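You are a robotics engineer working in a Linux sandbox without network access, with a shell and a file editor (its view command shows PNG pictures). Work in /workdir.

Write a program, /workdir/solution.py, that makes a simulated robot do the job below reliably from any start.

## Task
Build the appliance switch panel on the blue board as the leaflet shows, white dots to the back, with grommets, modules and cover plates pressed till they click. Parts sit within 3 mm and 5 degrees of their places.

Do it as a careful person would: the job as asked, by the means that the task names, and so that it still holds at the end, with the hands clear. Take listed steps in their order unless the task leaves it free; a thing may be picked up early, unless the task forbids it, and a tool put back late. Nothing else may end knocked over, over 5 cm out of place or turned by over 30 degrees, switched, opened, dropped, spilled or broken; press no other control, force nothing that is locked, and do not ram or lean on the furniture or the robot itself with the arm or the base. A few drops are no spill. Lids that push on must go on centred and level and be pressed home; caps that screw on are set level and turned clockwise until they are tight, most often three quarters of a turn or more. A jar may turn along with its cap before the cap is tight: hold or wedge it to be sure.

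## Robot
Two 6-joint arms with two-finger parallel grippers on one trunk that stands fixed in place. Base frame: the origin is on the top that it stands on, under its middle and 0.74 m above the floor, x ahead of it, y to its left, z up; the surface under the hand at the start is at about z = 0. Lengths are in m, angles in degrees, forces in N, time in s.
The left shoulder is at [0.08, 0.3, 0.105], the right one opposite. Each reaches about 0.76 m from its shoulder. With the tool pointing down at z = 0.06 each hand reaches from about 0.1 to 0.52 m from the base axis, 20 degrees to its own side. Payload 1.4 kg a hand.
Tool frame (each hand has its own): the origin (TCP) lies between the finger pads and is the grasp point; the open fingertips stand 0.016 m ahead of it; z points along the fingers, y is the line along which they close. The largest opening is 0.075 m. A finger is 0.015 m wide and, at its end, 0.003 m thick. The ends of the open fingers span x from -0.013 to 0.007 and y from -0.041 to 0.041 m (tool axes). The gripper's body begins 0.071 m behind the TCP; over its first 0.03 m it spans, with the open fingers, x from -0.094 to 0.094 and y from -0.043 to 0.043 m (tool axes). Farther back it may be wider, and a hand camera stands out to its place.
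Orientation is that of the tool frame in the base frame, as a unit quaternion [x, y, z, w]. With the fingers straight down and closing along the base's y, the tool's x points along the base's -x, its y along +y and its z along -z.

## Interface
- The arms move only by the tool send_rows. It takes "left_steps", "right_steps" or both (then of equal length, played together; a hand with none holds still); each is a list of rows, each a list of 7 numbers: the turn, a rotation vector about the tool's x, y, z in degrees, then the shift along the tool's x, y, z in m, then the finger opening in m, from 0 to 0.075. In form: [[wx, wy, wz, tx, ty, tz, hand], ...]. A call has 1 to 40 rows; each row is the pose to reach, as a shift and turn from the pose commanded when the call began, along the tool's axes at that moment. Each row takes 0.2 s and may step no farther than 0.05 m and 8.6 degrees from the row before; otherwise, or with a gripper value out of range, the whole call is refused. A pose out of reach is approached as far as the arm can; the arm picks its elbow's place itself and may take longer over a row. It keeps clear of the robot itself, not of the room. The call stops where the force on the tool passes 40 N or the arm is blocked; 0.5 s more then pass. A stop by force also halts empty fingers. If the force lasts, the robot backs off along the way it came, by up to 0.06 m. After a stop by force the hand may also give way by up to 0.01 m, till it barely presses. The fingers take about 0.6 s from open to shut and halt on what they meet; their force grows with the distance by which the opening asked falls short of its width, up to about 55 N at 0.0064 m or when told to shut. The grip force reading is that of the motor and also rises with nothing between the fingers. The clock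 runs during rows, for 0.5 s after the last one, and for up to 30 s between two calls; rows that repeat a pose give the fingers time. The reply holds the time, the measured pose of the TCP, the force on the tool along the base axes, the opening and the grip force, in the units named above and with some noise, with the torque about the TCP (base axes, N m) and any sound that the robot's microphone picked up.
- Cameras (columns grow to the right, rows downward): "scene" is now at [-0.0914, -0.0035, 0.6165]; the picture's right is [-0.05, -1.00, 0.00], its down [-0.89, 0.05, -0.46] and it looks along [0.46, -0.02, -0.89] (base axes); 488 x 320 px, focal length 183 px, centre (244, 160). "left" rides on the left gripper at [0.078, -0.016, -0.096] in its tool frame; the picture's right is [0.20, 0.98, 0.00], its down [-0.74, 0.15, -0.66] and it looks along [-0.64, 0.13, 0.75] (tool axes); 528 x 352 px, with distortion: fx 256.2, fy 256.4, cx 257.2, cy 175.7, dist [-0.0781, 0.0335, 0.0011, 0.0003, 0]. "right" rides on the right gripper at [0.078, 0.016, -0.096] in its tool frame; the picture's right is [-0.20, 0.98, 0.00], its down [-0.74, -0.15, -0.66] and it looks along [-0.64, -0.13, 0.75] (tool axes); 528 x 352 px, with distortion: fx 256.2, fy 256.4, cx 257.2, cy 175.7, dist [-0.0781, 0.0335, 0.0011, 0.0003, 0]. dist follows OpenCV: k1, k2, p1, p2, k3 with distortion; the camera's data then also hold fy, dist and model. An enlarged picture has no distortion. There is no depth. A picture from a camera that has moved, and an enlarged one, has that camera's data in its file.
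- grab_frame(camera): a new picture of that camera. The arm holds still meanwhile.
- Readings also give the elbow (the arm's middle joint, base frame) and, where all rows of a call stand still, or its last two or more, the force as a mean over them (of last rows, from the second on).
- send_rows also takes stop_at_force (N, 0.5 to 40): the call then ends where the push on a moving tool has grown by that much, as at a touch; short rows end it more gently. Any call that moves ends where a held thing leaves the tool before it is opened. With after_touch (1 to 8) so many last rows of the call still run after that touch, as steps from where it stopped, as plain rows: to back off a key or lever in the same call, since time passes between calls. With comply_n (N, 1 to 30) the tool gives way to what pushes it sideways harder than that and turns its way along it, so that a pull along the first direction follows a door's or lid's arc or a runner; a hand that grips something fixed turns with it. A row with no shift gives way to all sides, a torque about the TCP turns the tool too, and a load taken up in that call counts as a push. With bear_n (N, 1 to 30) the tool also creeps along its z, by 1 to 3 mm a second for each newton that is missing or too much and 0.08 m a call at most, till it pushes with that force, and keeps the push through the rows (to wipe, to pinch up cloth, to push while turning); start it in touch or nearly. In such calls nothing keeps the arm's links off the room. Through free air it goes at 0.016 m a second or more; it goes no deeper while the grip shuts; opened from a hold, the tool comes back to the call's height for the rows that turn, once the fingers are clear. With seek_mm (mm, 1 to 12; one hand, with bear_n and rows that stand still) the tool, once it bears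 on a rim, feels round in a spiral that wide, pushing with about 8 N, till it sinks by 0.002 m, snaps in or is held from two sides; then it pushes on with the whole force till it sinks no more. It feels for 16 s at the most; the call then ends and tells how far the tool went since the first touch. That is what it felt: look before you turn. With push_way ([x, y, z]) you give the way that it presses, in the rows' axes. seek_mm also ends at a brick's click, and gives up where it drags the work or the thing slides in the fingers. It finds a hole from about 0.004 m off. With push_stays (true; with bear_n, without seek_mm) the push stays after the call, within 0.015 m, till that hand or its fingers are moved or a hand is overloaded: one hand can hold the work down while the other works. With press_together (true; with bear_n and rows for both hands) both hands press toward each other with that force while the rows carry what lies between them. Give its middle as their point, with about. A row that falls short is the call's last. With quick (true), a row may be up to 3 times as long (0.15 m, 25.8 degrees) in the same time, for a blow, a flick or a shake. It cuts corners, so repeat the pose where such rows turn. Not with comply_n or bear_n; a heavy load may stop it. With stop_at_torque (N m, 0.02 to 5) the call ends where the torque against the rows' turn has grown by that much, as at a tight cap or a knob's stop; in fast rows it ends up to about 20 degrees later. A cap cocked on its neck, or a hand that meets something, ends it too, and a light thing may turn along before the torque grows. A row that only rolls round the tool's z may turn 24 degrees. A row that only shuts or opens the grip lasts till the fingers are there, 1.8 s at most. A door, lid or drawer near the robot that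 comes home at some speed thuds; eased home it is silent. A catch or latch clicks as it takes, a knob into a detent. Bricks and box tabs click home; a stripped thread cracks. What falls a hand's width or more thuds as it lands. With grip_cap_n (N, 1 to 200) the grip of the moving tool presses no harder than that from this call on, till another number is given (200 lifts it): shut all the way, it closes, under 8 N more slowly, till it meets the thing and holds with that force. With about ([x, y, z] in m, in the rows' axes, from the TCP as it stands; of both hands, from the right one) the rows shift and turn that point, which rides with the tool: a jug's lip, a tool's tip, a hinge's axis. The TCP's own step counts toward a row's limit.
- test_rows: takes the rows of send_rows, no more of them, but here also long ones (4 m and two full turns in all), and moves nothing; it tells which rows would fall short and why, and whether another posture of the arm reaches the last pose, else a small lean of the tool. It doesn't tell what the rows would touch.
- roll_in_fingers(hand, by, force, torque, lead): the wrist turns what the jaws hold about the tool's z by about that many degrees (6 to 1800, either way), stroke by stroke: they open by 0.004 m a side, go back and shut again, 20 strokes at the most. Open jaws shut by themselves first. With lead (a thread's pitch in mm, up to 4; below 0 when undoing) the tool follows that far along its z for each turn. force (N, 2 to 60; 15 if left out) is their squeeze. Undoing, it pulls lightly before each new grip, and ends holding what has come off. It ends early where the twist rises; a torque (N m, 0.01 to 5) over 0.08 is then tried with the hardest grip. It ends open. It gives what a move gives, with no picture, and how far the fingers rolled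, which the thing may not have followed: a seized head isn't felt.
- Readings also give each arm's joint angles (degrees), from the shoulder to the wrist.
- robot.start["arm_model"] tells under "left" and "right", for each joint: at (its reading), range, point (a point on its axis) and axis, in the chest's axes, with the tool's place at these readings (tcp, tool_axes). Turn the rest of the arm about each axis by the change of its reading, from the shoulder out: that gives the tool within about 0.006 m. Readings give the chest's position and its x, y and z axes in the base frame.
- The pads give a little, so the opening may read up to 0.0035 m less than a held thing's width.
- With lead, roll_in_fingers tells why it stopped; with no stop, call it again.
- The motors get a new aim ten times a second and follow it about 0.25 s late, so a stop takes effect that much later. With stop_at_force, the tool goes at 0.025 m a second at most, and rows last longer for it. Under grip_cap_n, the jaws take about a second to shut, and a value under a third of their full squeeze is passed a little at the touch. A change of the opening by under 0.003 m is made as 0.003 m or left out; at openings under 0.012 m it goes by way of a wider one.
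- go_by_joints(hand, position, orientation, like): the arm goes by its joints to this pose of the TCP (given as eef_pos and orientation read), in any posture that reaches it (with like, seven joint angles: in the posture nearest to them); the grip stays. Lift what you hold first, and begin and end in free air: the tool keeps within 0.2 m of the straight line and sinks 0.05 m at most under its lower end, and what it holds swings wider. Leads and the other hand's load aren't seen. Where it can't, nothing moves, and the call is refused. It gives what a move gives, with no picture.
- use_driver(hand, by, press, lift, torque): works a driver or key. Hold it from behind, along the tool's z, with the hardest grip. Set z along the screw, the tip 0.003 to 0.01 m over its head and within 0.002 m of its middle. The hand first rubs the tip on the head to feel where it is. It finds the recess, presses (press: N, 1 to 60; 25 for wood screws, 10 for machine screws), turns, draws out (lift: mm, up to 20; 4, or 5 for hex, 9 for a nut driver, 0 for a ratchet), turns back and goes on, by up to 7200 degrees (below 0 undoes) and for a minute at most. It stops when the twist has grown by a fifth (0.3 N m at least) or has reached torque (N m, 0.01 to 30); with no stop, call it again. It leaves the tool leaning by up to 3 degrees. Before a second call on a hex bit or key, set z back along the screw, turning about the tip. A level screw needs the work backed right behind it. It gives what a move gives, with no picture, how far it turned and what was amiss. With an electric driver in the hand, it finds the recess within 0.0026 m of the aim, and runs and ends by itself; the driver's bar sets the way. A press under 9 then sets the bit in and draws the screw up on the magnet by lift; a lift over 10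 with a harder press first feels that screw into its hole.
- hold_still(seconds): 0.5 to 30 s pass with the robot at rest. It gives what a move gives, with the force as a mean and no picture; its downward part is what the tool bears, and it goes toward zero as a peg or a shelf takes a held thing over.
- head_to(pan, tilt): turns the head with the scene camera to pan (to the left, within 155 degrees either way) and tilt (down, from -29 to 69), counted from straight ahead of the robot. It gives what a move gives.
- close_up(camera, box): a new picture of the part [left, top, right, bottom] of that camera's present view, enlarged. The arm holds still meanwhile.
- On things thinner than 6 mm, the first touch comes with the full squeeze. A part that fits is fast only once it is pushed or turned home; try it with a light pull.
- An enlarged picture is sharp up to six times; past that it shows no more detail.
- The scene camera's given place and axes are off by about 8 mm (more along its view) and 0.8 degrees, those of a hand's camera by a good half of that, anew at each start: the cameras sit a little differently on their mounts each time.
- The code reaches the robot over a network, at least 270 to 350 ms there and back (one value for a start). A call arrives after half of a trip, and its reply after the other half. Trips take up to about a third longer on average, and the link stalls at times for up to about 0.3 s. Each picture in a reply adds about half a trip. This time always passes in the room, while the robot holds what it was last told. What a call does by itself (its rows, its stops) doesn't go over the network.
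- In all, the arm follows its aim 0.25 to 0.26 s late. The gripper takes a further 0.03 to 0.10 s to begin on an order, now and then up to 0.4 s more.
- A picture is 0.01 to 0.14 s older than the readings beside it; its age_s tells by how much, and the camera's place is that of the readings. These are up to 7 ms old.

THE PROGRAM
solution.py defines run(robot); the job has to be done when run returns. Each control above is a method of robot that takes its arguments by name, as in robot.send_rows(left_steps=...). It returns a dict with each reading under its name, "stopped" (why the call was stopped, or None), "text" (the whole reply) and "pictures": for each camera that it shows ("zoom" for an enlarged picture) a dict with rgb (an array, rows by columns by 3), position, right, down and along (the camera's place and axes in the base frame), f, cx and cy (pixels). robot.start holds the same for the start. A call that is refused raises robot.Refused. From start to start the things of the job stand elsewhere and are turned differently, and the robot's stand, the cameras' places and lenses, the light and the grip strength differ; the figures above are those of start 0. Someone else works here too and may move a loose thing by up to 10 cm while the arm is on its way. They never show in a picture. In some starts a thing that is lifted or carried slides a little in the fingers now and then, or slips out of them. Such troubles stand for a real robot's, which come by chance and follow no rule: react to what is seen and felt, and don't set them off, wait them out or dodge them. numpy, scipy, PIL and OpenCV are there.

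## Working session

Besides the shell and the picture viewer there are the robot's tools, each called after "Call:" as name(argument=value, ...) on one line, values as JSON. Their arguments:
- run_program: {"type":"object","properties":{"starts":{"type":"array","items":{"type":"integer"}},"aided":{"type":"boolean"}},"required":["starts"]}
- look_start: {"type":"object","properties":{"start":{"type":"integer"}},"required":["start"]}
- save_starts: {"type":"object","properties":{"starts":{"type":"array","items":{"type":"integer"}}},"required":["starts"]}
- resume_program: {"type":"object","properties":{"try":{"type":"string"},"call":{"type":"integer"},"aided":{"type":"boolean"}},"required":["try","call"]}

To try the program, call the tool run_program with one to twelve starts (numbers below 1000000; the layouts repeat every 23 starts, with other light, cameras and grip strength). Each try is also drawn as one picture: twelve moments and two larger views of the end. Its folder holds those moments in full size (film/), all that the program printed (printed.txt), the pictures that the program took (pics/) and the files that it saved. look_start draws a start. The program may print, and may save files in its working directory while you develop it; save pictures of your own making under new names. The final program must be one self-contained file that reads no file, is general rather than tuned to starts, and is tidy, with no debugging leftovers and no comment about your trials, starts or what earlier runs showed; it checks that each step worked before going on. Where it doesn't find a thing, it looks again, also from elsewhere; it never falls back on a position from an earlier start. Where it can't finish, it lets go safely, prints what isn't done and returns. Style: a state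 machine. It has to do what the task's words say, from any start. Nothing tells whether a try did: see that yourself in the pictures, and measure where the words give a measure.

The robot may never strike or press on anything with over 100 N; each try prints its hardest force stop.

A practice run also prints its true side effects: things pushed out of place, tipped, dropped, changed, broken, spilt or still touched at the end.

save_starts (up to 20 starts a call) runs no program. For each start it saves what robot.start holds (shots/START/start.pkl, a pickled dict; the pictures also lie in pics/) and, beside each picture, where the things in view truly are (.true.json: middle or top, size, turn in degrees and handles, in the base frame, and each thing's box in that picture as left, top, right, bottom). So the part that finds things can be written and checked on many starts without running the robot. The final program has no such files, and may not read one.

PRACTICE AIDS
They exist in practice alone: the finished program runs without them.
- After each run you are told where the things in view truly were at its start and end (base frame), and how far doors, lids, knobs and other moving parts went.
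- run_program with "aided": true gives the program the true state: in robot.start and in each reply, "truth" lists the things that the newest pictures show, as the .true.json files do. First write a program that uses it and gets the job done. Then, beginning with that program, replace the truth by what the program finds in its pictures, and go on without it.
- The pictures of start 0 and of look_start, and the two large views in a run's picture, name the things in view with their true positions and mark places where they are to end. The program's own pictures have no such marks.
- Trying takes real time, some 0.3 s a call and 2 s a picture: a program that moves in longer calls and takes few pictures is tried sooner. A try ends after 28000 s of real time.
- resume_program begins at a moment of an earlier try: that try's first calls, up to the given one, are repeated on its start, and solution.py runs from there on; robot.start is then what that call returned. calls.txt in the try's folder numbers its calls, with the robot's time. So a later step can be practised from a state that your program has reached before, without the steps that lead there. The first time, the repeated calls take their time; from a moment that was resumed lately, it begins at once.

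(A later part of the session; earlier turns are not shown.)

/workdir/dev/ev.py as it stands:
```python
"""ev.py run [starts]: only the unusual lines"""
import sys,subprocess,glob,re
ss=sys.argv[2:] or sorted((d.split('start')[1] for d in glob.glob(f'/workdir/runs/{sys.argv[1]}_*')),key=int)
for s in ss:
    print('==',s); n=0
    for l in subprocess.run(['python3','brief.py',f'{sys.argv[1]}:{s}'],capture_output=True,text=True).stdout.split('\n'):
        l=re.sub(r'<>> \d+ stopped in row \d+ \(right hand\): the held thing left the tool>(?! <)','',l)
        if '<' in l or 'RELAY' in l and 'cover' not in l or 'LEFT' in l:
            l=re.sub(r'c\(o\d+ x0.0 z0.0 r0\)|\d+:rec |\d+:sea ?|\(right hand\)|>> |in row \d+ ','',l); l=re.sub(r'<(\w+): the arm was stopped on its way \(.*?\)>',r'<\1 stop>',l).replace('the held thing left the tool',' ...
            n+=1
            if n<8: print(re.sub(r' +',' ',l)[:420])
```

Call:
run_program(starts=[126,127,128,129,130,131,132,133,134,138,139,140])

```text
start 126: the program ran to its end; ended at 1241 s after 869 calls; force stops 0; side effects: none; picture: runs/038_start126/film.png
truly, at the start (base frame, m): blue mounting board middle [0.313, -0.134, 0.033], turned -96.0 degrees; grid yoke middle [0.137, 0.044, 0.004], turned -78.0 degrees; grid yoke middle [0.273, 0.084, 0.004], turned -78.0 degrees; black fuse carrier middle [0.148, -0.224, 0.011], turned -65.0 degrees; red fuse carrier middle [0.258, -0.338, 0.011], turned -75.0 degrees; cable grommet middle [0.16, -0.471, 0.008], turned -110.0 degrees; brass cover plate middle [0.393, 0.082, 0.008], turned -99.0 degrees; cable grommet middle [0.415, -0.29, 0.008], turned -121.0 degrees; brass cover plate middle [0.487, 0.021, 0.008], turned -88.0 degrees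; red switch module middle [0.418, -0.348, 0.019], turned -84.0 degrees; green switch module middle [0.312, -0.285, 0.019], turned -80.0 degrees; blue switch module middle [0.44, -0.465, 0.019], turned -92.0 degrees; yellow switch module middle [0.303, -0.404, 0.019], turned -91.0 degrees; grey blank module middle [0.498, -0.21, 0.018], turned -72.0 degrees; white fuse module middle [0.314, -0.355, 0.018], turned -95.0 degrees; white fuse module middle [0.374, -0.422, 0.018], turned -86.0 degrees
truly, at the end (base frame, m): blue mounting board middle [0.313, -0.134, 0.033], turned -96.0 degrees; brown fuse carrier middle [0.274, -0.115, 0.078], turned -96.0 degrees; black fuse carrier middle [0.272, -0.144, 0.078], turned -96.0 degrees; red fuse carrier middle [0.268, -0.171, 0.078], turned -96.0 degrees; brass cover plate middle [0.352, -0.138, 0.064], turned -96.0 degrees; brass cover plate middle [0.273, -0.129, 0.064], turned -96.0 degrees; red switch module middle [0.357, -0.096, 0.063], turned -96.0 degrees; green switch module middle [0.354, -0.124, 0.063], turned -96.0 degrees; blue switch module middle [0.351, -0.152, 0.063], turned -95.0 degrees; yellow switch module middle [0.348, -0.18, 0.063], turned -96.0 degrees; grey blank module middle [0.278, -0.088, 0.062], turned -96.0 degrees; white fuse module middle [0.274, -0.115, 0.062], turned -97.0 degrees; white fuse module middle [0.268, -0.171, 0.062], turned -97.0 degrees; white fuse module middle [0.271, -0.143, 0.062], turned -96.0 degrees; walnut parquet block middle [0.23, 0.3, 0.009], turned -90.0 degrees; black sample frame middle [0.326, 0.54, 0.018], turned -90.0 degrees
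fitted 17 calls 869

start 127: the program ran to its end; ended at 1153 s after 796 calls; force stops 0; side effects: none; picture: runs/038_start127/film.png
truly, at the start (base frame, m): blue mounting board middle [0.308, -0.125, 0.033], turned -93.0 degrees; grid yoke middle [0.157, 0.082, 0.004], turned -70.0 degrees; grid yoke middle [0.308, 0.12, 0.004], turned -97.0 degrees; black fuse carrier middle [0.145, -0.241, 0.011], turned -103.0 degrees; red fuse carrier middle [0.233, -0.264, 0.011], turned -87.0 degrees; cable grommet middle [0.234, -0.327, 0.008], turned -90.0 degrees; brass cover plate middle [0.403, 0.099, 0.008], turned -100.0 degrees; cable grommet middle [0.467, -0.202, 0.008], turned -81.0 degrees; brass cover plate middle [0.496, 0.003, 0.008], turned -91.0 degrees; red switch module middle [0.426, -0.34, 0.019], turned -90.0 degrees; green switch module middle [0.301, -0.288, 0.019], turned -89.0 degrees; blue switch module middle [0.398, -0.472, 0.019], turned -124.0 degrees; yellow switch module middle [0.292, -0.388, 0.019], turned -82.0 degrees; grey blank module middle [0.398, -0.284, 0.018], turned -70.0 degrees; white fuse module middle [0.321, -0.333, 0.018], turned -96.0 degrees; white fuse module middle [0.365, -0.382, 0.018], turned -85.0 degrees
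truly, at the end (base frame, m): blue mounting board middle [0.308, -0.125, 0.033], turned -93.0 degrees; brown fuse carrier middle [0.269, -0.109, 0.078], turned -92.0 degrees; black fuse carrier middle [0.267, -0.138, 0.078], turned -93.0 degrees; red fuse carrier middle [0.266, -0.166, 0.078], turned -94.0 degrees; brass cover plate middle [0.348, -0.127, 0.064], turned -93.0 degrees; brass cover plate middle [0.268, -0.124, 0.064], turned -93.0 degrees; red switch module middle [0.35, -0.085, 0.063], turned -92.0 degrees; green switch module middle [0.348, -0.113, 0.063], turned -92.0 degrees; blue switch module middle [0.347, -0.141, 0.063], turned -92.0 degrees; yellow switch module middle [0.346, -0.169, 0.063], turned -92.0 degrees; grey blank module middle [0.27, -0.082, 0.062], turned -93.0 degrees; white fuse module middle [0.268, -0.11, 0.062], turned -93.0 degrees; white fuse module middle [0.267, -0.137, 0.062], turned -93.0 degrees; white fuse module middle [0.266, -0.165, 0.062], turned -94.0 degrees; walnut parquet block middle [0.23, 0.3, 0.009], turned -90.0 degrees; black sample frame middle [0.326, 0.54, 0.018], turned -90.0 degrees
fitted 17 calls 796

start 128: the program ran to its end; ended at 1253 s after 804 calls; force stops 0; side effects: none; picture: runs/038_start128/film.png
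truly, at the start (base frame, m): blue mounting board middle [0.317, -0.135, 0.033], turned -90.0 degrees; grid yoke middle [0.209, 0.1, 0.004], turned -98.0 degrees; grid yoke middle [0.31, 0.103, 0.004], turned -89.0 degrees; black fuse carrier middle [0.107, -0.158, 0.011], turned -100.0 degrees; red fuse carrier middle [0.225, -0.374, 0.011], turned -86.0 degrees; cable grommet middle [0.136, -0.431, 0.008], turned -73.0 degrees; brass cover plate middle [0.388, 0.074, 0.008], turned -94.0 degrees; cable grommet middle [0.463, -0.283, 0.008], turned -107.0 degrees; brass cover plate middle [0.563, 0.065, 0.008], turned -103.0 degrees; red switch module middle [0.444, -0.36, 0.019], turned -86.0 degrees; green switch module middle [0.288, -0.276, 0.019], turned -88.0 degrees; blue switch module middle [0.293, -0.495, 0.019], turned -89.0 degrees; yellow switch module middle [0.309, -0.401, 0.019], turned -88.0 degrees; grey blank module middle [0.38, -0.278, 0.018], turned -96.0 degrees; white fuse module middle [0.368, -0.333, 0.018], turned -85.0 degrees; white fuse module middle [0.371, -0.411, 0.018], turned -117.0 degrees
truly, at the end (base frame, m): blue mounting board middle [0.317, -0.135, 0.033], turned -90.0 degrees; brown fuse carrier middle [0.277, -0.121, 0.078], turned -91.0 degrees; black fuse carrier middle [0.277, -0.149, 0.078], turned -90.0 degrees; red fuse carrier middle [0.276, -0.177, 0.078], turned -89.0 degrees; brass cover plate middle [0.357, -0.135, 0.064], turned -90.0 degrees; brass cover plate middle [0.277, -0.135, 0.064], turned -90.0 degrees; red switch module middle [0.357, -0.093, 0.063], turned -90.0 degrees; green switch module middle [0.357, -0.121, 0.063], turned -90.0 degrees; blue switch module middle [0.357, -0.149,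 0.063], turned -91.0 degrees; yellow switch module middle [0.357, -0.177, 0.063], turned -90.0 degrees; grey blank module middle [0.277, -0.093, 0.062], turned -90.0 degrees; white fuse module middle [0.277, -0.149, 0.062], turned -90.0 degrees; white fuse module middle [0.277, -0.177, 0.062], turned -90.0 degrees; white fuse module middle [0.277, -0.121, 0.062], turned -90.0 degrees; walnut parquet block middle [0.23, 0.3, 0.009], turned -90.0 degrees; black sample frame middle [0.326, 0.54, 0.018], turned -90.0 degrees
fitted 17 calls 804

start 129: the program ran to its end; ended at 1315 s after 872 calls; force stops 0; side effects: none; picture: runs/038_start129/film.png
truly, at the start (base frame, m): blue mounting board middle [0.325, -0.143, 0.033], turned -88.0 degrees; grid yoke middle [0.152, 0.004, 0.004], turned -98.0 degrees; grid yoke middle [0.289, 0.09, 0.004], turned -115.0 degrees; brown fuse carrier middle [0.306, -0.441, 0.011], turned -98.0 degrees; black fuse carrier middle [0.134, -0.239, 0.011], turned -64.0 degrees; cable grommet middle [0.139, -0.452, 0.008], turned -62.0 degrees; brass cover plate middle [0.414, 0.102, 0.008], turned -90.0 degrees; cable grommet middle [0.504, -0.171, 0.008], turned -59.0 degrees; brass cover plate middle [0.496, 0.08, 0.008], turned -85.0 degrees; red switch module middle [0.446, -0.356, 0.019], turned -56.0 degrees; green switch module middle [0.301, -0.284, 0.019], turned -86.0 degrees; blue switch module middle [0.431, -0.446, 0.019], turned -94.0 degrees; yellow switch module middle [0.294, -0.386, 0.019], turned -95.0 degrees; grey blank module middle [0.398, -0.3, 0.018], turned -92.0 degrees; white fuse module middle [0.33, -0.333, 0.018], turned -98.0 degrees; white fuse module middle [0.362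, -0.401, 0.018], turned -101.0 degrees
truly, at the end (base frame, m): blue mounting board middle [0.325, -0.143, 0.033], turned -88.0 degrees; brown fuse carrier middle [0.285, -0.13, 0.078], turned -87.0 degrees; black fuse carrier middle [0.285, -0.159, 0.078], turned -88.0 degrees; red fuse carrier middle [0.286, -0.186, 0.078], turned -88.0 degrees; brass cover plate middle [0.365, -0.142, 0.064], turned -88.0 degrees; brass cover plate middle [0.285, -0.144, 0.064], turned -88.0 degrees; red switch module middle [0.364, -0.1, 0.063], turned -88.0 degrees; green switch module middle [0.365, -0.128, 0.063], turned -88.0 degrees; blue switch module middle [0.366, -0.156, 0.063], turned -88.0 degrees; yellow switch module middle [0.367, -0.184, 0.063], turned -87.0 degrees; grey blank module middle [0.284, -0.102, 0.062], turned -88.0 degrees; white fuse module middle [0.285, -0.13, 0.062], turned -88.0 degrees; white fuse module middle [0.287, -0.186, 0.062], turned -88.0 degrees; white fuse module middle [0.286, -0.158, 0.062], turned -88.0 degrees; walnut parquet block middle [0.23, 0.3, 0.009], turned -90.0 degrees; black sample frame middle [0.326, 0.54, 0.018], turned -90.0 degrees
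fitted 17 calls 872

start 130: the program ran to its end; ended at 3115 s after 3007 calls; force stops 0; side effects: none; picture: runs/038_start130/film.png
truly, at the start (base frame, m): blue mounting board middle [0.316, -0.14, 0.033], turned -86.0 degrees; grid yoke middle [0.213, 0.119, 0.004], turned -101.0 degrees; grid yoke middle [0.307, 0.091, 0.004], turned -84.0 degrees; brown fuse carrier middle [0.141, -0.267, 0.011], turned -128.0 degrees; black fuse carrier middle [0.136, -0.193, 0.011], turned -101.0 degrees; red fuse carrier middle [0.143, -0.313, 0.011], turned -86.0 degrees; brass cover plate middle [0.41, 0.062, 0.008], turned -93.0 degrees; cable grommet middle [0.481, -0.211, 0.008], turned -87.0 degrees; brass cover plate middle [0.49, 0.075, 0.008], turned -90.0 degrees; red switch module middle [0.404, -0.333, 0.019], turned -86.0 degrees; green switch module middle [0.32, -0.279, 0.019], turned -87.0 degrees; blue switch module middle [0.412, -0.453, 0.019], turned -86.0 degrees; yellow switch module middle [0.32, -0.39, 0.019], turned -95.0 degrees; grey blank module middle [0.383, -0.285, 0.018], turned -90.0 degrees; white fuse module middle [0.324, -0.34, 0.018], turned -82.0 degrees; white fuse module middle [0.421, -0.406, 0.018], turned -79.0 degrees
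truly, at the end (base frame, m): blue mounting board middle [0.316, -0.14, 0.033], turned -86.0 degrees; grid yoke middle [0.355, -0.137, 0.06], turned -85.0 degrees; grid yoke middle [0.276, -0.144, 0.06], turned -86.0 degrees; brown fuse carrier middle [0.274, -0.129, 0.078], turned -85.0 degrees; black fuse carrier middle [0.276, -0.158, 0.078], turned -86.0 degrees; red fuse carrier middle [0.135, -0.287, 0.011], turned -69.0 degrees; brass cover plate middle [0.41, 0.062, 0.008], turned -93.0 degrees; brass cover plate middle [0.49, 0.075, 0.008], turned -90.0 degrees; red switch module middle [0.352, -0.095, 0.063], turned -85.0 degrees; green switch module middle [0.354, -0.123, 0.063], turned -85.0 degrees; blue switch module middle [0.357, -0.151, 0.063], turned -85.0 degrees; yellow switch module middle [0.359, -0.179, 0.063], turned -85.0 degrees; grey blank module middle [0.272, -0.102, 0.062], turned -86.0 degrees; white fuse module middle [0.275, -0.13, 0.062], turned -86.0 degrees; white fuse module middle [0.279, -0.185, 0.062], turned -85.0 degrees; white fuse module middle [0.277, -0.158, 0.062], turned -85.0 degrees
fitted 14 calls 3007

start 131: the program ran to its end; ended at 1432 s after 951 calls; force stops 0; side effects: none; picture: runs/038_start131/film.png
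truly, at the start (base frame, m): blue mounting board middle [0.331, -0.134, 0.033], turned -99.0 degrees; grid yoke middle [0.109, 0.035, 0.004], turned -70.0 degrees; grid yoke middle [0.26, 0.112, 0.004], turned -101.0 degrees; black fuse carrier middle [0.143, -0.228, 0.011], turned -90.0 degrees; red fuse carrier middle [0.171, -0.308, 0.011], turned -106.0 degrees; cable grommet middle [0.144, -0.448, 0.008], turned -122.0 degrees; brass cover plate middle [0.399, 0.107, 0.008], turned -91.0 degrees; cable grommet middle [0.509, -0.2, 0.008], turned -91.0 degrees; brass cover plate middle [0.484, 0.123, 0.008], turned -93.0 degrees; red switch module middle [0.466, -0.354, 0.019], turned -99.0 degrees; green switch module middle [0.3, -0.294, 0.019], turned -89.0 degrees; blue switch module middle [0.394, -0.497, 0.019], turned -84.0 degrees; yellow switch module middle [0.377, -0.344, 0.019], turned -73.0 degrees; grey blank module middle [0.389, -0.288, 0.018], turned -92.0 degrees; white fuse module middle [0.31, -0.366, 0.018], turned -99.0 degrees; white fuse module middle [0.438, -0.415, 0.018], turned -113.0 degrees
truly, at the end (base frame, m): blue mounting board middle [0.331, -0.134, 0.033], turned -99.0 degrees; grid yoke middle [0.371, -0.139, 0.06], turned -99.0 degrees; grid yoke middle [0.291, -0.126, 0.06], turned -99.0 degrees; black fuse carrier middle [0.143, -0.228, 0.011], turned -90.0 degrees; red fuse carrier middle [0.171, -0.308, 0.011], turned -106.0 degrees; brass cover plate middle [0.399, 0.107, 0.008], turned -91.0 degrees; brass cover plate middle [0.484, 0.123, 0.008], turned -93.0 degrees; red switch module middle [0.377, -0.418, 0.019], turned -85.0 degrees; green switch module middle [0.3, -0.294, 0.019], turned -89.0 degrees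; blue switch module middle [0.394, -0.497, 0.019], turned -84.0 degrees; yellow switch module middle [0.377, -0.344, 0.019], turned -73.0 degrees; grey blank module middle [0.389, -0.288, 0.018], turned -92.0 degrees; white fuse module middle [0.31, -0.366, 0.018], turned -99.0 degrees; white fuse module middle [0.438, -0.415, 0.018], turned -113.0 degrees; white fuse module middle [0.297, -0.473, 0.018], turned -76.0 degrees; walnut parquet block middle [0.23, 0.3, 0.009], turned -90.0 degrees
fitted 4 calls 951

start 132: the program ran to its end; ended at 1539 s after 995 calls; force stops 1, the hardest at 41 N; side effects: none; picture: runs/038_start132/film.png
truly, at the start (base frame, m): blue mounting board middle [0.346, -0.088, 0.033], turned -86.0 degrees; grid yoke middle [0.171, 0.109, 0.004], turned -106.0 degrees; grid yoke middle [0.277, 0.162, 0.004], turned -101.0 degrees; brown fuse carrier middle [0.286, -0.374, 0.011], turned -109.0 degrees; black fuse carrier middle [0.208, -0.24, 0.011], turned -67.0 degrees; red fuse carrier middle [0.119, -0.201, 0.011], turned -80.0 degrees; brass cover plate middle [0.392, 0.16, 0.008], turned -91.0 degrees; cable grommet middle [0.453, -0.241, 0.008], turned -99.0 degrees; brass cover plate middle [0.487, 0.134, 0.008], turned -91.0 degrees; red switch module middle [0.404, -0.298, 0.019], turned -68.0 degrees; green switch module middle [0.296, -0.242, 0.019], turned -80.0 degrees; yellow switch module middle [0.179, -0.299, 0.019], turned -119.0 degrees; grey blank module middle [0.372, -0.237, 0.018], turned -109.0 degrees; white fuse module middle [0.308, -0.302, 0.018], turned -83.0 degrees; white fuse module middle [0.43, -0.375, 0.018], turned -98.0 degrees; white fuse module middle [0.364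, -0.404, 0.018], turned -109.0 degrees
truly, at the end (base frame, m): blue mounting board middle [0.345, -0.088, 0.033], turned -86.0 degrees; brown fuse carrier middle [0.304, -0.078, 0.078], turned -85.0 degrees; black fuse carrier middle [0.306, -0.105, 0.078], turned -85.0 degrees; red fuse carrier middle [0.308, -0.133, 0.078], turned -86.0 degrees; brass cover plate middle [0.385, -0.086, 0.064], turned -86.0 degrees; brass cover plate middle [0.305, -0.091, 0.064], turned -86.0 degrees; red switch module middle [0.382, -0.044, 0.063], turned -86.0 degrees; green switch module middle [0.384, -0.072, 0.063], turned -86.0 degrees; blue switch module middle [0.386, -0.1, 0.063], turned -86.0 degrees; yellow switch module middle [0.388, -0.128, 0.063], turned -87.0 degrees; grey blank module middle [0.302, -0.049, 0.062], turned -86.0 degrees; white fuse module middle [0.304, -0.077, 0.062], turned -86.0 degrees; white fuse module middle [0.308, -0.133, 0.062], turned -86.0 degrees; white fuse module middle [0.306, -0.105, 0.062], turned -85.0 degrees; walnut parquet block middle [0.23, 0.35, 0.009], turned -90.0 degrees; green glass shade middle [0.165, -0.645, 0.06], turned -90.0 degrees
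fitted 17 calls 995

start 133: the program ran to its end; ended at 1243 s after 847 calls; force stops 0; side effects: none; picture: runs/038_start133/film.png
truly, at the start (base frame, m): blue mounting board middle [0.312, -0.099, 0.033], turned -86.0 degrees; grid yoke middle [0.126, 0.062, 0.004], turned -87.0 degrees; grid yoke middle [0.231, 0.151, 0.004], turned -86.0 degrees; brown fuse carrier middle [0.345, -0.239, 0.011], turned -90.0 degrees; black fuse carrier middle [0.149, -0.198, 0.011], turned -108.0 degrees; red fuse carrier middle [0.163, -0.272, 0.011], turned -91.0 degrees; brass cover plate middle [0.397, 0.143, 0.008], turned -86.0 degrees; cable grommet middle [0.462, -0.155, 0.008], turned -84.0 degrees; brass cover plate middle [0.49, 0.112, 0.008], turned -95.0 degrees; red switch module middle [0.391, -0.296, 0.019], turned -102.0 degrees; green switch module middle [0.294, -0.242, 0.019], turned -90.0 degrees; blue switch module middle [0.317, -0.455, 0.019], turned -82.0 degrees; yellow switch module middle [0.291, -0.34, 0.019], turned -80.0 degrees; grey blank module middle [0.405, -0.246, 0.018], turned -89.0 degrees; white fuse module middle [0.291, -0.289, 0.018], turned -97.0 degrees; white fuse module middle [0.491, -0.292, 0.018], turned -80.0 degrees
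truly, at the end (base frame, m): blue mounting board middle [0.312, -0.099, 0.033], turned -86.0 degrees; brown fuse carrier middle [0.271, -0.088, 0.078], turned -85.0 degrees; black fuse carrier middle [0.274, -0.115, 0.078], turned -85.0 degrees; red fuse carrier middle [0.276, -0.144, 0.078], turned -86.0 degrees; brass cover plate middle [0.352, -0.096, 0.064], turned -85.0 degrees; brass cover plate middle [0.272, -0.102, 0.064], turned -86.0 degrees; red switch module middle [0.349, -0.054, 0.063], turned -85.0 degrees; green switch module middle [0.351, -0.082, 0.063], turned -85.0 degrees; blue switch module middle [0.353, -0.11, 0.063], turned -85.0 degrees; yellow switch module middle [0.355, -0.138, 0.063], turned -85.0 degrees; grey blank module middle [0.269, -0.06, 0.062], turned -86.0 degrees; white fuse module middle [0.271, -0.088, 0.062], turned -86.0 degrees; white fuse module middle [0.275, -0.144, 0.062], turned -86.0 degrees; white fuse module middle [0.273, -0.116, 0.062], turned -86.0 degrees; walnut parquet block middle [0.23, 0.35, 0.009], turned -90.0 degrees; walnut parquet block middle [0.3, 0.35, 0.009], turned -90.0 degrees
fitted 17 calls 847

start 134: the program ran to its end; ended at 1204 s after 820 calls; force stops 0; side effects: none; picture: runs/038_start134/film.png
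truly, at the start (base frame, m): blue mounting board middle [0.319, -0.219, 0.033], turned -91.0 degrees; grid yoke middle [0.124, -0.097, 0.004], turned -53.0 degrees; grid yoke middle [0.299, -0.011, 0.004], turned -82.0 degrees; brown fuse carrier middle [0.345, -0.555, 0.011], turned -53.0 degrees; black fuse carrier middle [0.251, -0.358, 0.011], turned -103.0 degrees; cable grommet middle [0.277, -0.572, 0.008], turned -120.0 degrees; brass cover plate middle [0.406, 0.013, 0.008], turned -83.0 degrees; cable grommet middle [0.487, -0.398, 0.008], turned -92.0 degrees; brass cover plate middle [0.496, -0.018, 0.008], turned -86.0 degrees; red switch module middle [0.419, -0.438, 0.019], turned -60.0 degrees; green switch module middle [0.311, -0.356, 0.019], turned -92.0 degrees; blue switch module middle [0.443, -0.498, 0.019], turned -94.0 degrees; yellow switch module middle [0.323, -0.505, 0.019], turned -104.0 degrees; grey blank module middle [0.489, -0.27, 0.018], turned -127.0 degrees; white fuse module middle [0.289, -0.447, 0.018], turned -109.0 degrees; white fuse module middle [0.383, -0.497, 0.018], turned -90.0 degrees
truly, at the end (base frame, m): blue mounting board middle [0.319, -0.219, 0.033], turned -91.0 degrees; brown fuse carrier middle [0.279, -0.204, 0.078], turned -90.0 degrees; black fuse carrier middle [0.279, -0.233, 0.078], turned -88.0 degrees; red fuse carrier middle [0.278, -0.261, 0.078], turned -90.0 degrees; brass cover plate middle [0.359, -0.22, 0.064], turned -90.0 degrees; brass cover plate middle [0.279, -0.218, 0.064], turned -91.0 degrees; red switch module middle [0.36, -0.178, 0.063], turned -90.0 degrees; green switch module middle [0.36, -0.206, 0.063], turned -90.0 degrees; blue switch module middle [0.359, -0.234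, 0.063], turned -90.0 degrees; yellow switch module middle [0.359, -0.262, 0.063], turned -90.0 degrees; grey blank module middle [0.28, -0.176, 0.062], turned -90.0 degrees; white fuse module middle [0.28, -0.204, 0.062], turned -91.0 degrees; white fuse module middle [0.279, -0.232, 0.062], turned -90.0 degrees; white fuse module middle [0.279, -0.26, 0.062], turned -90.0 degrees; black sample frame middle [0.326, 0.44, 0.018], turned -90.0 degrees; walnut parquet block middle [0.23, 0.2, 0.009], turned -90.0 degrees
fitted 17 calls 820

start 138: the program ran to its end; ended at 3156 s after 2626 calls; force stops 0; side effects: none; picture: runs/038_start138/film.png
truly, at the start (base frame, m): blue mounting board middle [0.323, -0.138, 0.033], turned -93.0 degrees; grid yoke middle [0.131, 0.005, 0.004], turned -109.0 degrees; grid yoke middle [0.287, 0.116, 0.004], turned -114.0 degrees; brown fuse carrier middle [0.158, -0.27, 0.011], turned -90.0 degrees; black fuse carrier middle [0.151, -0.201, 0.011], turned -94.0 degrees; red fuse carrier middle [0.227, -0.284, 0.011], turned -89.0 degrees; brass cover plate middle [0.406, 0.078, 0.008], turned -84.0 degrees; cable grommet middle [0.5, -0.19, 0.008], turned -88.0 degrees; brass cover plate middle [0.496, 0.121, 0.008], turned -90.0 degrees; red switch module middle [0.401, -0.344, 0.019], turned -95.0 degrees; green switch module middle [0.293, -0.283, 0.019], turned -110.0 degrees; blue switch module middle [0.475, -0.418, 0.019], turned -118.0 degrees; yellow switch module middle [0.286, -0.397, 0.019], turned -88.0 degrees; grey blank module middle [0.405, -0.278, 0.018], turned -84.0 degrees; white fuse module middle [0.336, -0.347, 0.018], turned -92.0 degrees; white fuse module middle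 [0.373, -0.428, 0.018], turned -101.0 degrees
truly, at the end (base frame, m): blue mounting board middle [0.323, -0.138, 0.033], turned -93.0 degrees; brown fuse carrier middle [0.283, -0.122, 0.078], turned -93.0 degrees; black fuse carrier middle [0.282, -0.15, 0.078], turned -94.0 degrees; red fuse carrier middle [0.28, -0.178, 0.078], turned -93.0 degrees; brass cover plate middle [0.363, -0.14, 0.064], turned -93.0 degrees; brass cover plate middle [0.283, -0.136, 0.064], turned -93.0 degrees; red switch module middle [0.365, -0.098, 0.063], turned -93.0 degrees; green switch module middle [0.363, -0.126, 0.063], turned -93.0 degrees; blue switch module middle [0.362, -0.154, 0.063], turned -93.0 degrees; yellow switch module middle [0.361, -0.182, 0.063], turned -93.0 degrees; grey blank module middle [0.285, -0.094, 0.062], turned -93.0 degrees; white fuse module middle [0.284, -0.122, 0.062], turned -93.0 degrees; white fuse module middle [0.281, -0.178, 0.062], turned -93.0 degrees; white fuse module middle [0.282, -0.15, 0.062], turned -94.0 degrees; walnut parquet block middle [0.23, 0.3, 0.009], turned -90.0 degrees; black sample frame middle [0.326, 0.54, 0.018], turned -90.0 degrees
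fitted 17 calls 2626

start 139: the program ran to its end; ended at 1406 s after 952 calls; force stops 0; side effects: none; picture: runs/038_start139/film.png
truly, at the start (base frame, m): blue mounting board middle [0.371, -0.151, 0.033], turned -90.0 degrees; grid yoke middle [0.163, 0.058, 0.004], turned -78.0 degrees; grid yoke middle [0.284, 0.059, 0.004], turned -100.0 degrees; black fuse carrier middle [0.144, -0.175, 0.011], turned -111.0 degrees; red fuse carrier middle [0.145, -0.282, 0.011], turned -113.0 degrees; brass cover plate middle [0.406, 0.07, 0.008], turned -85.0 degrees; cable grommet middle [0.432, -0.286, 0.008], turned -83.0 degrees; brass cover plate middle [0.512, 0.117, 0.008], turned -88.0 degrees; red switch module middle [0.388, -0.343, 0.019], turned -91.0 degrees; green switch module middle [0.223, -0.221, 0.019], turned -89.0 degrees; blue switch module middle [0.455, -0.333, 0.019], turned -101.0 degrees; yellow switch module middle [0.3, -0.385, 0.019], turned -94.0 degrees; grey blank module middle [0.369, -0.293, 0.018], turned -94.0 degrees; white fuse module middle [0.304, -0.294, 0.018], turned -100.0 degrees; white fuse module middle [0.379, -0.398, 0.018], turned -81.0 degrees; white fuse module middle [0.358, -0.484, 0.018], turned -65.0 degrees
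truly, at the end (base frame, m): blue mounting board middle [0.37, -0.151, 0.033], turned -90.0 degrees; brown fuse carrier middle [0.33, -0.138, 0.078], turned -90.0 degrees; black fuse carrier middle [0.331, -0.165, 0.078], turned -90.0 degrees; red fuse carrier middle [0.33, -0.193, 0.078], turned -90.0 degrees; brass cover plate middle [0.41, -0.151, 0.064], turned -91.0 degrees; brass cover plate middle [0.33, -0.151, 0.064], turned -91.0 degrees; red switch module middle [0.41, -0.109, 0.063], turned -90.0 degrees; green switch module middle [0.41, -0.137, 0.063], turned -90.0 degrees; blue switch module middle [0.41, -0.165, 0.063], turned -90.0 degrees; yellow switch module middle [0.41, -0.193, 0.063], turned -90.0 degrees; grey blank module middle [0.33, -0.109, 0.062], turned -90.0 degrees; white fuse module middle [0.33, -0.137, 0.062], turned -90.0 degrees; white fuse module middle [0.33, -0.165, 0.062], turned -91.0 degrees; white fuse module middle [0.33, -0.193, 0.062], turned -91.0 degrees; walnut parquet block middle [0.23, 0.3, 0.009], turned -90.0 degrees; black sample frame middle [0.326, 0.54, 0.018], turned -90.0 degrees
fitted 17 calls 952

start 140: the program ran to its end; ended at 1112 s after 769 calls; force stops 0; side effects: none; picture: runs/038_start140/film.png
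truly, at the start (base frame, m): blue mounting board middle [0.323, -0.12, 0.033], turned -88.0 degrees; grid yoke middle [0.192, 0.08, 0.004], turned -91.0 degrees; grid yoke middle [0.28, 0.12, 0.004], turned -105.0 degrees; black fuse carrier middle [0.155, -0.261, 0.011], turned -54.0 degrees; red fuse carrier middle [0.179, -0.326, 0.011], turned -53.0 degrees; brass cover plate middle [0.399, 0.081, 0.008], turned -88.0 degrees; cable grommet middle [0.457, -0.274, 0.008], turned -94.0 degrees; brass cover plate middle [0.494, 0.122, 0.008], turned -97.0 degrees; red switch module middle [0.458, -0.333, 0.019], turned -83.0 degrees; green switch module middle [0.315, -0.267, 0.019], turned -113.0 degrees; blue switch module middle [0.408, -0.451, 0.019], turned -127.0 degrees; yellow switch module middle [0.312, -0.399, 0.019], turned -83.0 degrees; grey blank module middle [0.397, -0.268, 0.018], turned -90.0 degrees; white fuse module middle [0.305, -0.348, 0.018], turned -101.0 degrees; white fuse module middle [0.39, -0.345, 0.018], turned -82.0 degrees; white fuse module middle [0.323, -0.477, 0.018], turned -89.0 degrees
truly, at the end (base frame, m): blue mounting board middle [0.323, -0.12, 0.033], turned -88.0 degrees; brown fuse carrier middle [0.282, -0.108, 0.078], turned -89.0 degrees; black fuse carrier middle [0.283, -0.136, 0.078], turned -88.0 degrees; red fuse carrier middle [0.284, -0.164, 0.078], turned -88.0 degrees; brass cover plate middle [0.363, -0.119, 0.064], turned -88.0 degrees; brass cover plate middle [0.283, -0.121, 0.064], turned -88.0 degrees; red switch module middle [0.362, -0.077, 0.063], turned -88.0 degrees; green switch module middle [0.362, -0.105, 0.063], turned -88.0 degrees; blue switch module middle [0.363, -0.133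, 0.063], turned -88.0 degrees; yellow switch module middle [0.364, -0.161, 0.063], turned -88.0 degrees; grey blank module middle [0.282, -0.079, 0.062], turned -88.0 degrees; white fuse module middle [0.282, -0.107, 0.062], turned -89.0 degrees; white fuse module middle [0.284, -0.163, 0.062], turned -88.0 degrees; white fuse module middle [0.283, -0.135, 0.062], turned -88.0 degrees; walnut parquet block middle [0.23, 0.3, 0.009], turned -90.0 degrees; walnut parquet block middle [0.3, 0.3, 0.009], turned -90.0 degrees
fitted 17 calls 769
```

```bash
cd /workdir/dev; export OMP_NUM_THREADS=1; python3 ev.py 038 | cut -c1-520 | head -70
```

```text
== 126
83 black grommet at [ 154. -471. 0.] <APPROACH: the black grommet is not where it was> 
99 black grommet at [ 185. -535. 0.] side 29 c(o26 x-0.1 z0.1 r0) 118:ali... 128:ins (0.3 1.3 6.1) <INSERT: the black grommet has jammed> 139:ali... 145:ins (0.2 0.0 1.3) SNAP F25
537 white fuse at [ 287. -500. -0.] side 180 RELAY c(o35 x-0.2 z-0.4 r0) 551:set 
== 127
712 brass cover at [490. 7. -0.] side 180 lean 10 c(o59 x-0.8 z0.3 r0) <734 stopped : LEFT-TOOL> <CARRY stop> <RECOVER: the brass cover has slipped out> 736:hun <L742 2.13 t1 @485,4,7> <L749 2.41 t1 @485,5,10> 
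== 128
661 brass cover at [389. 71. -0.] lean 11 c(o59 x0.3 z-0.4 r0) 682:ali... 688:ins (1.5 0.7 7.9) <INSERT: the brass cover has jammed> 703:ali... 708:ins (-0.1 -0.0 1.2) SNAP F23
== 129
68 black grommet at [ 127. -455. 0.] <APPROACH: the black grommet is not where it was> 
83 black grommet at [ 103. -552. 0.] side 29 c(o25 x-0.9 z0.0 r0) 99:ali... 105:ins (1.0 1.3 6.1) <INSERT: the black grommet has jammed> 117:ali... 122:ins (0.2 -0.1 1.4) SNAP F22
645 black carrier at [ 122. -241. -0.] side -90 lean 19 RELAY c(o18 x0.1 z-0.9 r0) 659:set 
745 brass cover at [398. 104. -0.] lean 18 c(o58 x-0.2 z0.3 r0) 762:ali... 767:ins (-0.2 0.1 6.8) <INSERT: the brass cover has jammed> 778:ali... 783:ins (0.8 0.6 0.6) SNAP F18
== 130
642 brown carrier at [ 139. -265. -0.] side -90 lean 29 RELAY c(o18 x0.1 z-0.1 r0) 664:set 
781 red carrier at [ 141. -312. -0.] side 180 lean 44 RELAY
808 red carrier at [ 140. -298. 0.] side 180 lean 44 RELAY 904:swa 
984 red carrier at [ 139. -282. 0.] side 180 lean 29 RELAY LEFT <985 stopped (left hand): the arm was blocked (arm near the other arm)> <APPROACH stop> 987:swa 1093:swa 
1173 red carrier at [ 135. -283. 0.] side 180 lean 36 RELAY LEFT <1174 stopped (left hand): the arm was blocked (arm near the other arm)> <APPROACH stop> 1176:swa 1182:hun <L1187 -> <L1194 2.00 t6 1.86 t24 1.85 t33 @133,-283,10> <L1201 2.01 t2 @133,-282,9> 1316:swa 
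1423 red carrier at [ 135. -284. 0.] side 180 lean 36 RELAY LEFT <1424 stopped (left hand): the arm was blocked (arm near the other arm)> <APPROACH stop> 1426:swa 1552:swa 
1659 red carrier at [ 135. -283. 0.] side 180 lean 36 RELAY LEFT <1660 stopped (left hand): the arm was blocked (arm near the other arm)> <APPROACH stop> 1662:swa 1800:swa 
== 131
153 steel yoke at [104. 37. 0.] c(o49 x0.2 z-0.7 r0) <168 stopped : LEFT-TOOL> <CARRY stop> <RECOVER: the steel yoke has slipped out> 170:hun <L176 1.85 t0 @358,-117,59> <L183 1.91 t1 @358,-117,59> 
187 steel yoke at [ 358. -118. 56.] side -90 lean 29 RELAY FALLEN t1 w15 pick29 put30 ->t0 [ 210. -480.] c(o14 x-0.4 z-0.7 r0) 207:set 222:hun <L229 2.12 t1 @214,-472,2> <L236 2.12 t1 @214,-472,3> 
238 steel yoke at [ 214. -473. 0.] side 180 lean 10 <APPROACH: the steel yoke is not where it was> 
268 steel yoke at [ 228. -402. 0.] lean 10 c(o49 x-0.8 z-0.5 r0) 285:ali... 294:ins (0.4 0.6 5.3) <INSERT: the steel yoke has jammed> 303:ali... 309:ins (-0.2 0.7 5.3) <INSERT: the steel yoke has jammed> 319:ali... 330:ins (0.8 0.6 5.5) <INSERT: the steel yoke has jammed> 343:set 
475 red switch at [ 466. -349. -0.] c(o35 x0.4 z0.7 r0) 503:ali... 512:ins (0.1 0.4 5.7) <INSERT: the red switch has jammed> 522:ali... 530:ins (0.2 0.4 5.7) <INSERT: the red switch has jammed> 545:ali... 555:ins (-0.4 0.2 5.5) <INSERT: the red switch has jammed> 572:set 
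593 red switch at [ 367. -417. 0.] c(o35 x0.8 z0.4 r0) 611:ali... 624:ins (0.8 0.2 5.4) <INSERT: the red switch has jammed> 637:ali.... 648:ins (0.2 0.2 5.6) <INSERT: the red switch has jammed> 660:ali... 667:ins (0.5 0.3 5.2) <INSERT: the red switch has jammed> 681:ali... 692:ins (0.3 0.2 6.8) <INSERT: the red switch has jammed> 702:set 
726 red switch at [ 367. -418. 0.] c(o35 x-0.8 z-0.2 r0) 745:ali... 754:ins (-0.3 0.5 5.9) <INSERT: the red switch has jammed> 765:ali... 771:ins (0.1 0.1 5.6) <INSERT: the red switch has jammed> 784:ali... 791:ins (-0.3 0.1 6.2) <INSERT: the red switch has jammed> 802:ali... 808:ins (0.3 -0.1 5.6) <INSERT: the red switch has jammed> 827:set 
== 132
796 brass cover at [269. 121. 0.] lean 6 c(o59 x1.0 z0.0 r0) 818:ali... 826:ins (-0.0 0.4 4.4) <845 stopped : the force on the tool passed its limit at 41 N (the readings are from after the stop)> <PRESS: the brass cover does not click> 853:ali... 863:ins SNAP (-0.0 -0.8 0.4) F9
== 133
== 134
108 black grommet at [ 490. -393. -0.] side 59 c(o25 x-0.4 z-0.1 r0) 125:ali... 133:ins (2.4 -0.6 5.8) <INSERT: the black grommet has jammed> 143:ali... 150:ins (0.3 0.4 1.1) SNAP F14
== 138
 0:pre <missing ['white leaflet']>
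355 black grommet at [ 117. -365. -0.] side -59 lean 29 RELAY <361 OOR: row 4 (row 4: the arm would meet the robot's body; short by 0.004 m and 0.0 degrees)> <APPROACH: the fingers meet something at the black grommet> 
480 black grommet at [ 494. -188. -0.] side 29 c(o25 x0.6 z-0.6 r0) 507:ali... 515:ins (-0.2 -0.5 1.4) SNAP F16 647:hun <L652 -> <L658 -> <L664 -> <L670 -> <L676 1.45 t136 @84,-271,17> <L683 2.02 t0 @117,-364,7> <L689 -> <L695 -> <L701 1.44 t56 @59,-262,12> <L708 2.02 t1 @116,-365,6> <L714 -> <L720 -> <L726 -> <L732 1.55 t120 1.46 t53 @89,-288,15> <L738 -> <L744 -> <L750 -> <L756 -> <L762 -> <L769 2.11 t0 @117,-364,7
1479 black grommet at [ 118. -365. -0.] lean 45 RELAY FALLEN t1 w27 pick45 put45 ->t0 [ 210. -480.] <APPROACH: the fingers meet something at the black grommet> 
1656 black grommet at [ 117. -366. 2.] lean 45 RELAY FALLEN t0 w27 pick45 put45 ->t0 [ 210. -480.] <APPROACH: the fingers meet something at the black grommet> 1664:hun <L1670 -> <L1677 2.66 t0 @117,-365,8> <L1683 -> <L1690 2.66 t0 @117,-365,8> 
1812 black grommet at [ 118. -365. 0.] side 135 lean 37 RELAY c(o24 x1.4 z-0.0 r0) 1825:set 
2360 brown carrier at [ 151. -268. -0.] lean 19 RELAY c(o28 x0.4 z-0.3 r1) 2376:set 
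== 139
577 white fuse at [ 361. -485. -0.] side 180 <APPROACH: the white fuse is not where it was> 
759 red carrier at [ 149. -283. -0.] side -90 lean 19 RELAY 773:set 
== 140
```

```bash
cd /workdir/dev; export OMP_NUM_THREADS=1; python3 brief.py 038:131 0 600 | cut -c1-900; python3 sh.py 038:131 3 0.9 176 294 330 512 530 555
```

```text
 0:pre 2:sea
55 black grommet at [ 144. -446. 0.] c(o25 x0.8 z-0.4 r0) 72:ali... 80:ins (0.6 -0.1 1.0) SNAP F15
94 black grommet at [ 506. -195. -0.] side 119 c(o25 x0.2 z0.2 r0) 120:ali... 125:ins (-0.2 0.2 1.2) SNAP F21
153 steel yoke at [104. 37. 0.] c(o49 x0.2 z-0.7 r0) <>> 168 stopped in row 19 (right hand): the held thing left the tool> <CARRY: the arm was stopped on its way (stopped in row 19 (right hand): the held thing left the tool)> 169:rec <RECOVER: the steel yoke has slipped out> 170:sea 170:hun <L176 1.85 t0 @358,-117,59> <L183 1.91 t1 @358,-117,59> 184:sea
187 steel yoke at [ 358. -118. 56.] side -90 lean 29 RELAY FALLEN t1 w15 pick29 put30 ->t0 [ 210. -480.] c(o14 x-0.4 z-0.7 r0) 207:set 222:sea 222:hun <L229 2.12 t1 @214,-472,2> <L236 2.12 t1 @214,-472,3> 238:sea
238 steel yoke at [ 214. -473. 0.] side 180 lean 10 <APPROACH: the steel yoke is not where it was> 244:rec 245:sea
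268 steel yoke at [ 228. -402. 0.] lean 10 c(o49 x-0.8 z-0.5 r0) 285:ali... 294:ins (0.4 0.6 5.3) <INSERT: the steel yoke has jammed> 299:rec 300:sea c(o49 x0.0 z0.0 r0) 303:ali... 309:ins (-0.2 0.7 5.3) <INSERT: the steel yoke has jammed> 315:rec 316:sea c(o49 x0.0 z0.0 r0) 319:ali... 330:ins (0.8 0.6 5.5) <INSERT: the steel yoke has jammed> 339:rec 340:sea c(o49 x0.0 z0.0 r0) 343:set 355:sea
355 steel yoke at [ 217. -477. 0.] lean 6 c(o49 x0.1 z-0.5 r0) 374:ali. c(o49 x0.0 z0.0 r0) 378:set 395:sea
395 steel yoke at [ 217. -478. 0.] lean 6 c(o49 x0.3 z-0.1 r0) 412:ali... 422:ins (0.7 0.5 3.3) F0 (0.0 0.1 -0.1)
439 steel yoke at [254. 114. -0.] lean 6 c(o49 x0.7 z-1.1 r0) 457:ali... 463:ins (-0.1 0.6 3.5) F0 (-0.3 0.3 -0.1)
475 red switch at [ 466. -349. -0.] c(o35 x0.4 z0.7 r0) 503:ali... 512:ins (0.1 0.4 5.7) <INSERT: the red switch has jammed> 518:rec 519:sea c(o35 x0.0 z0.0 r0) 522:ali... 530:ins (0.2 0.4 5.7) <INSERT: the red switch has jammed> 541:rec 542:sea c(o35 x0.0 z0.0 r0) 545:ali... 555:ins (-0.4 0.2 5.5) <INSERT: the red switch has jammed> 568:rec 569:sea c(o35 x0.0 z0.0 r0) 572:set 593:sea
593 red switch at [ 367. -417. 0.]
1
```

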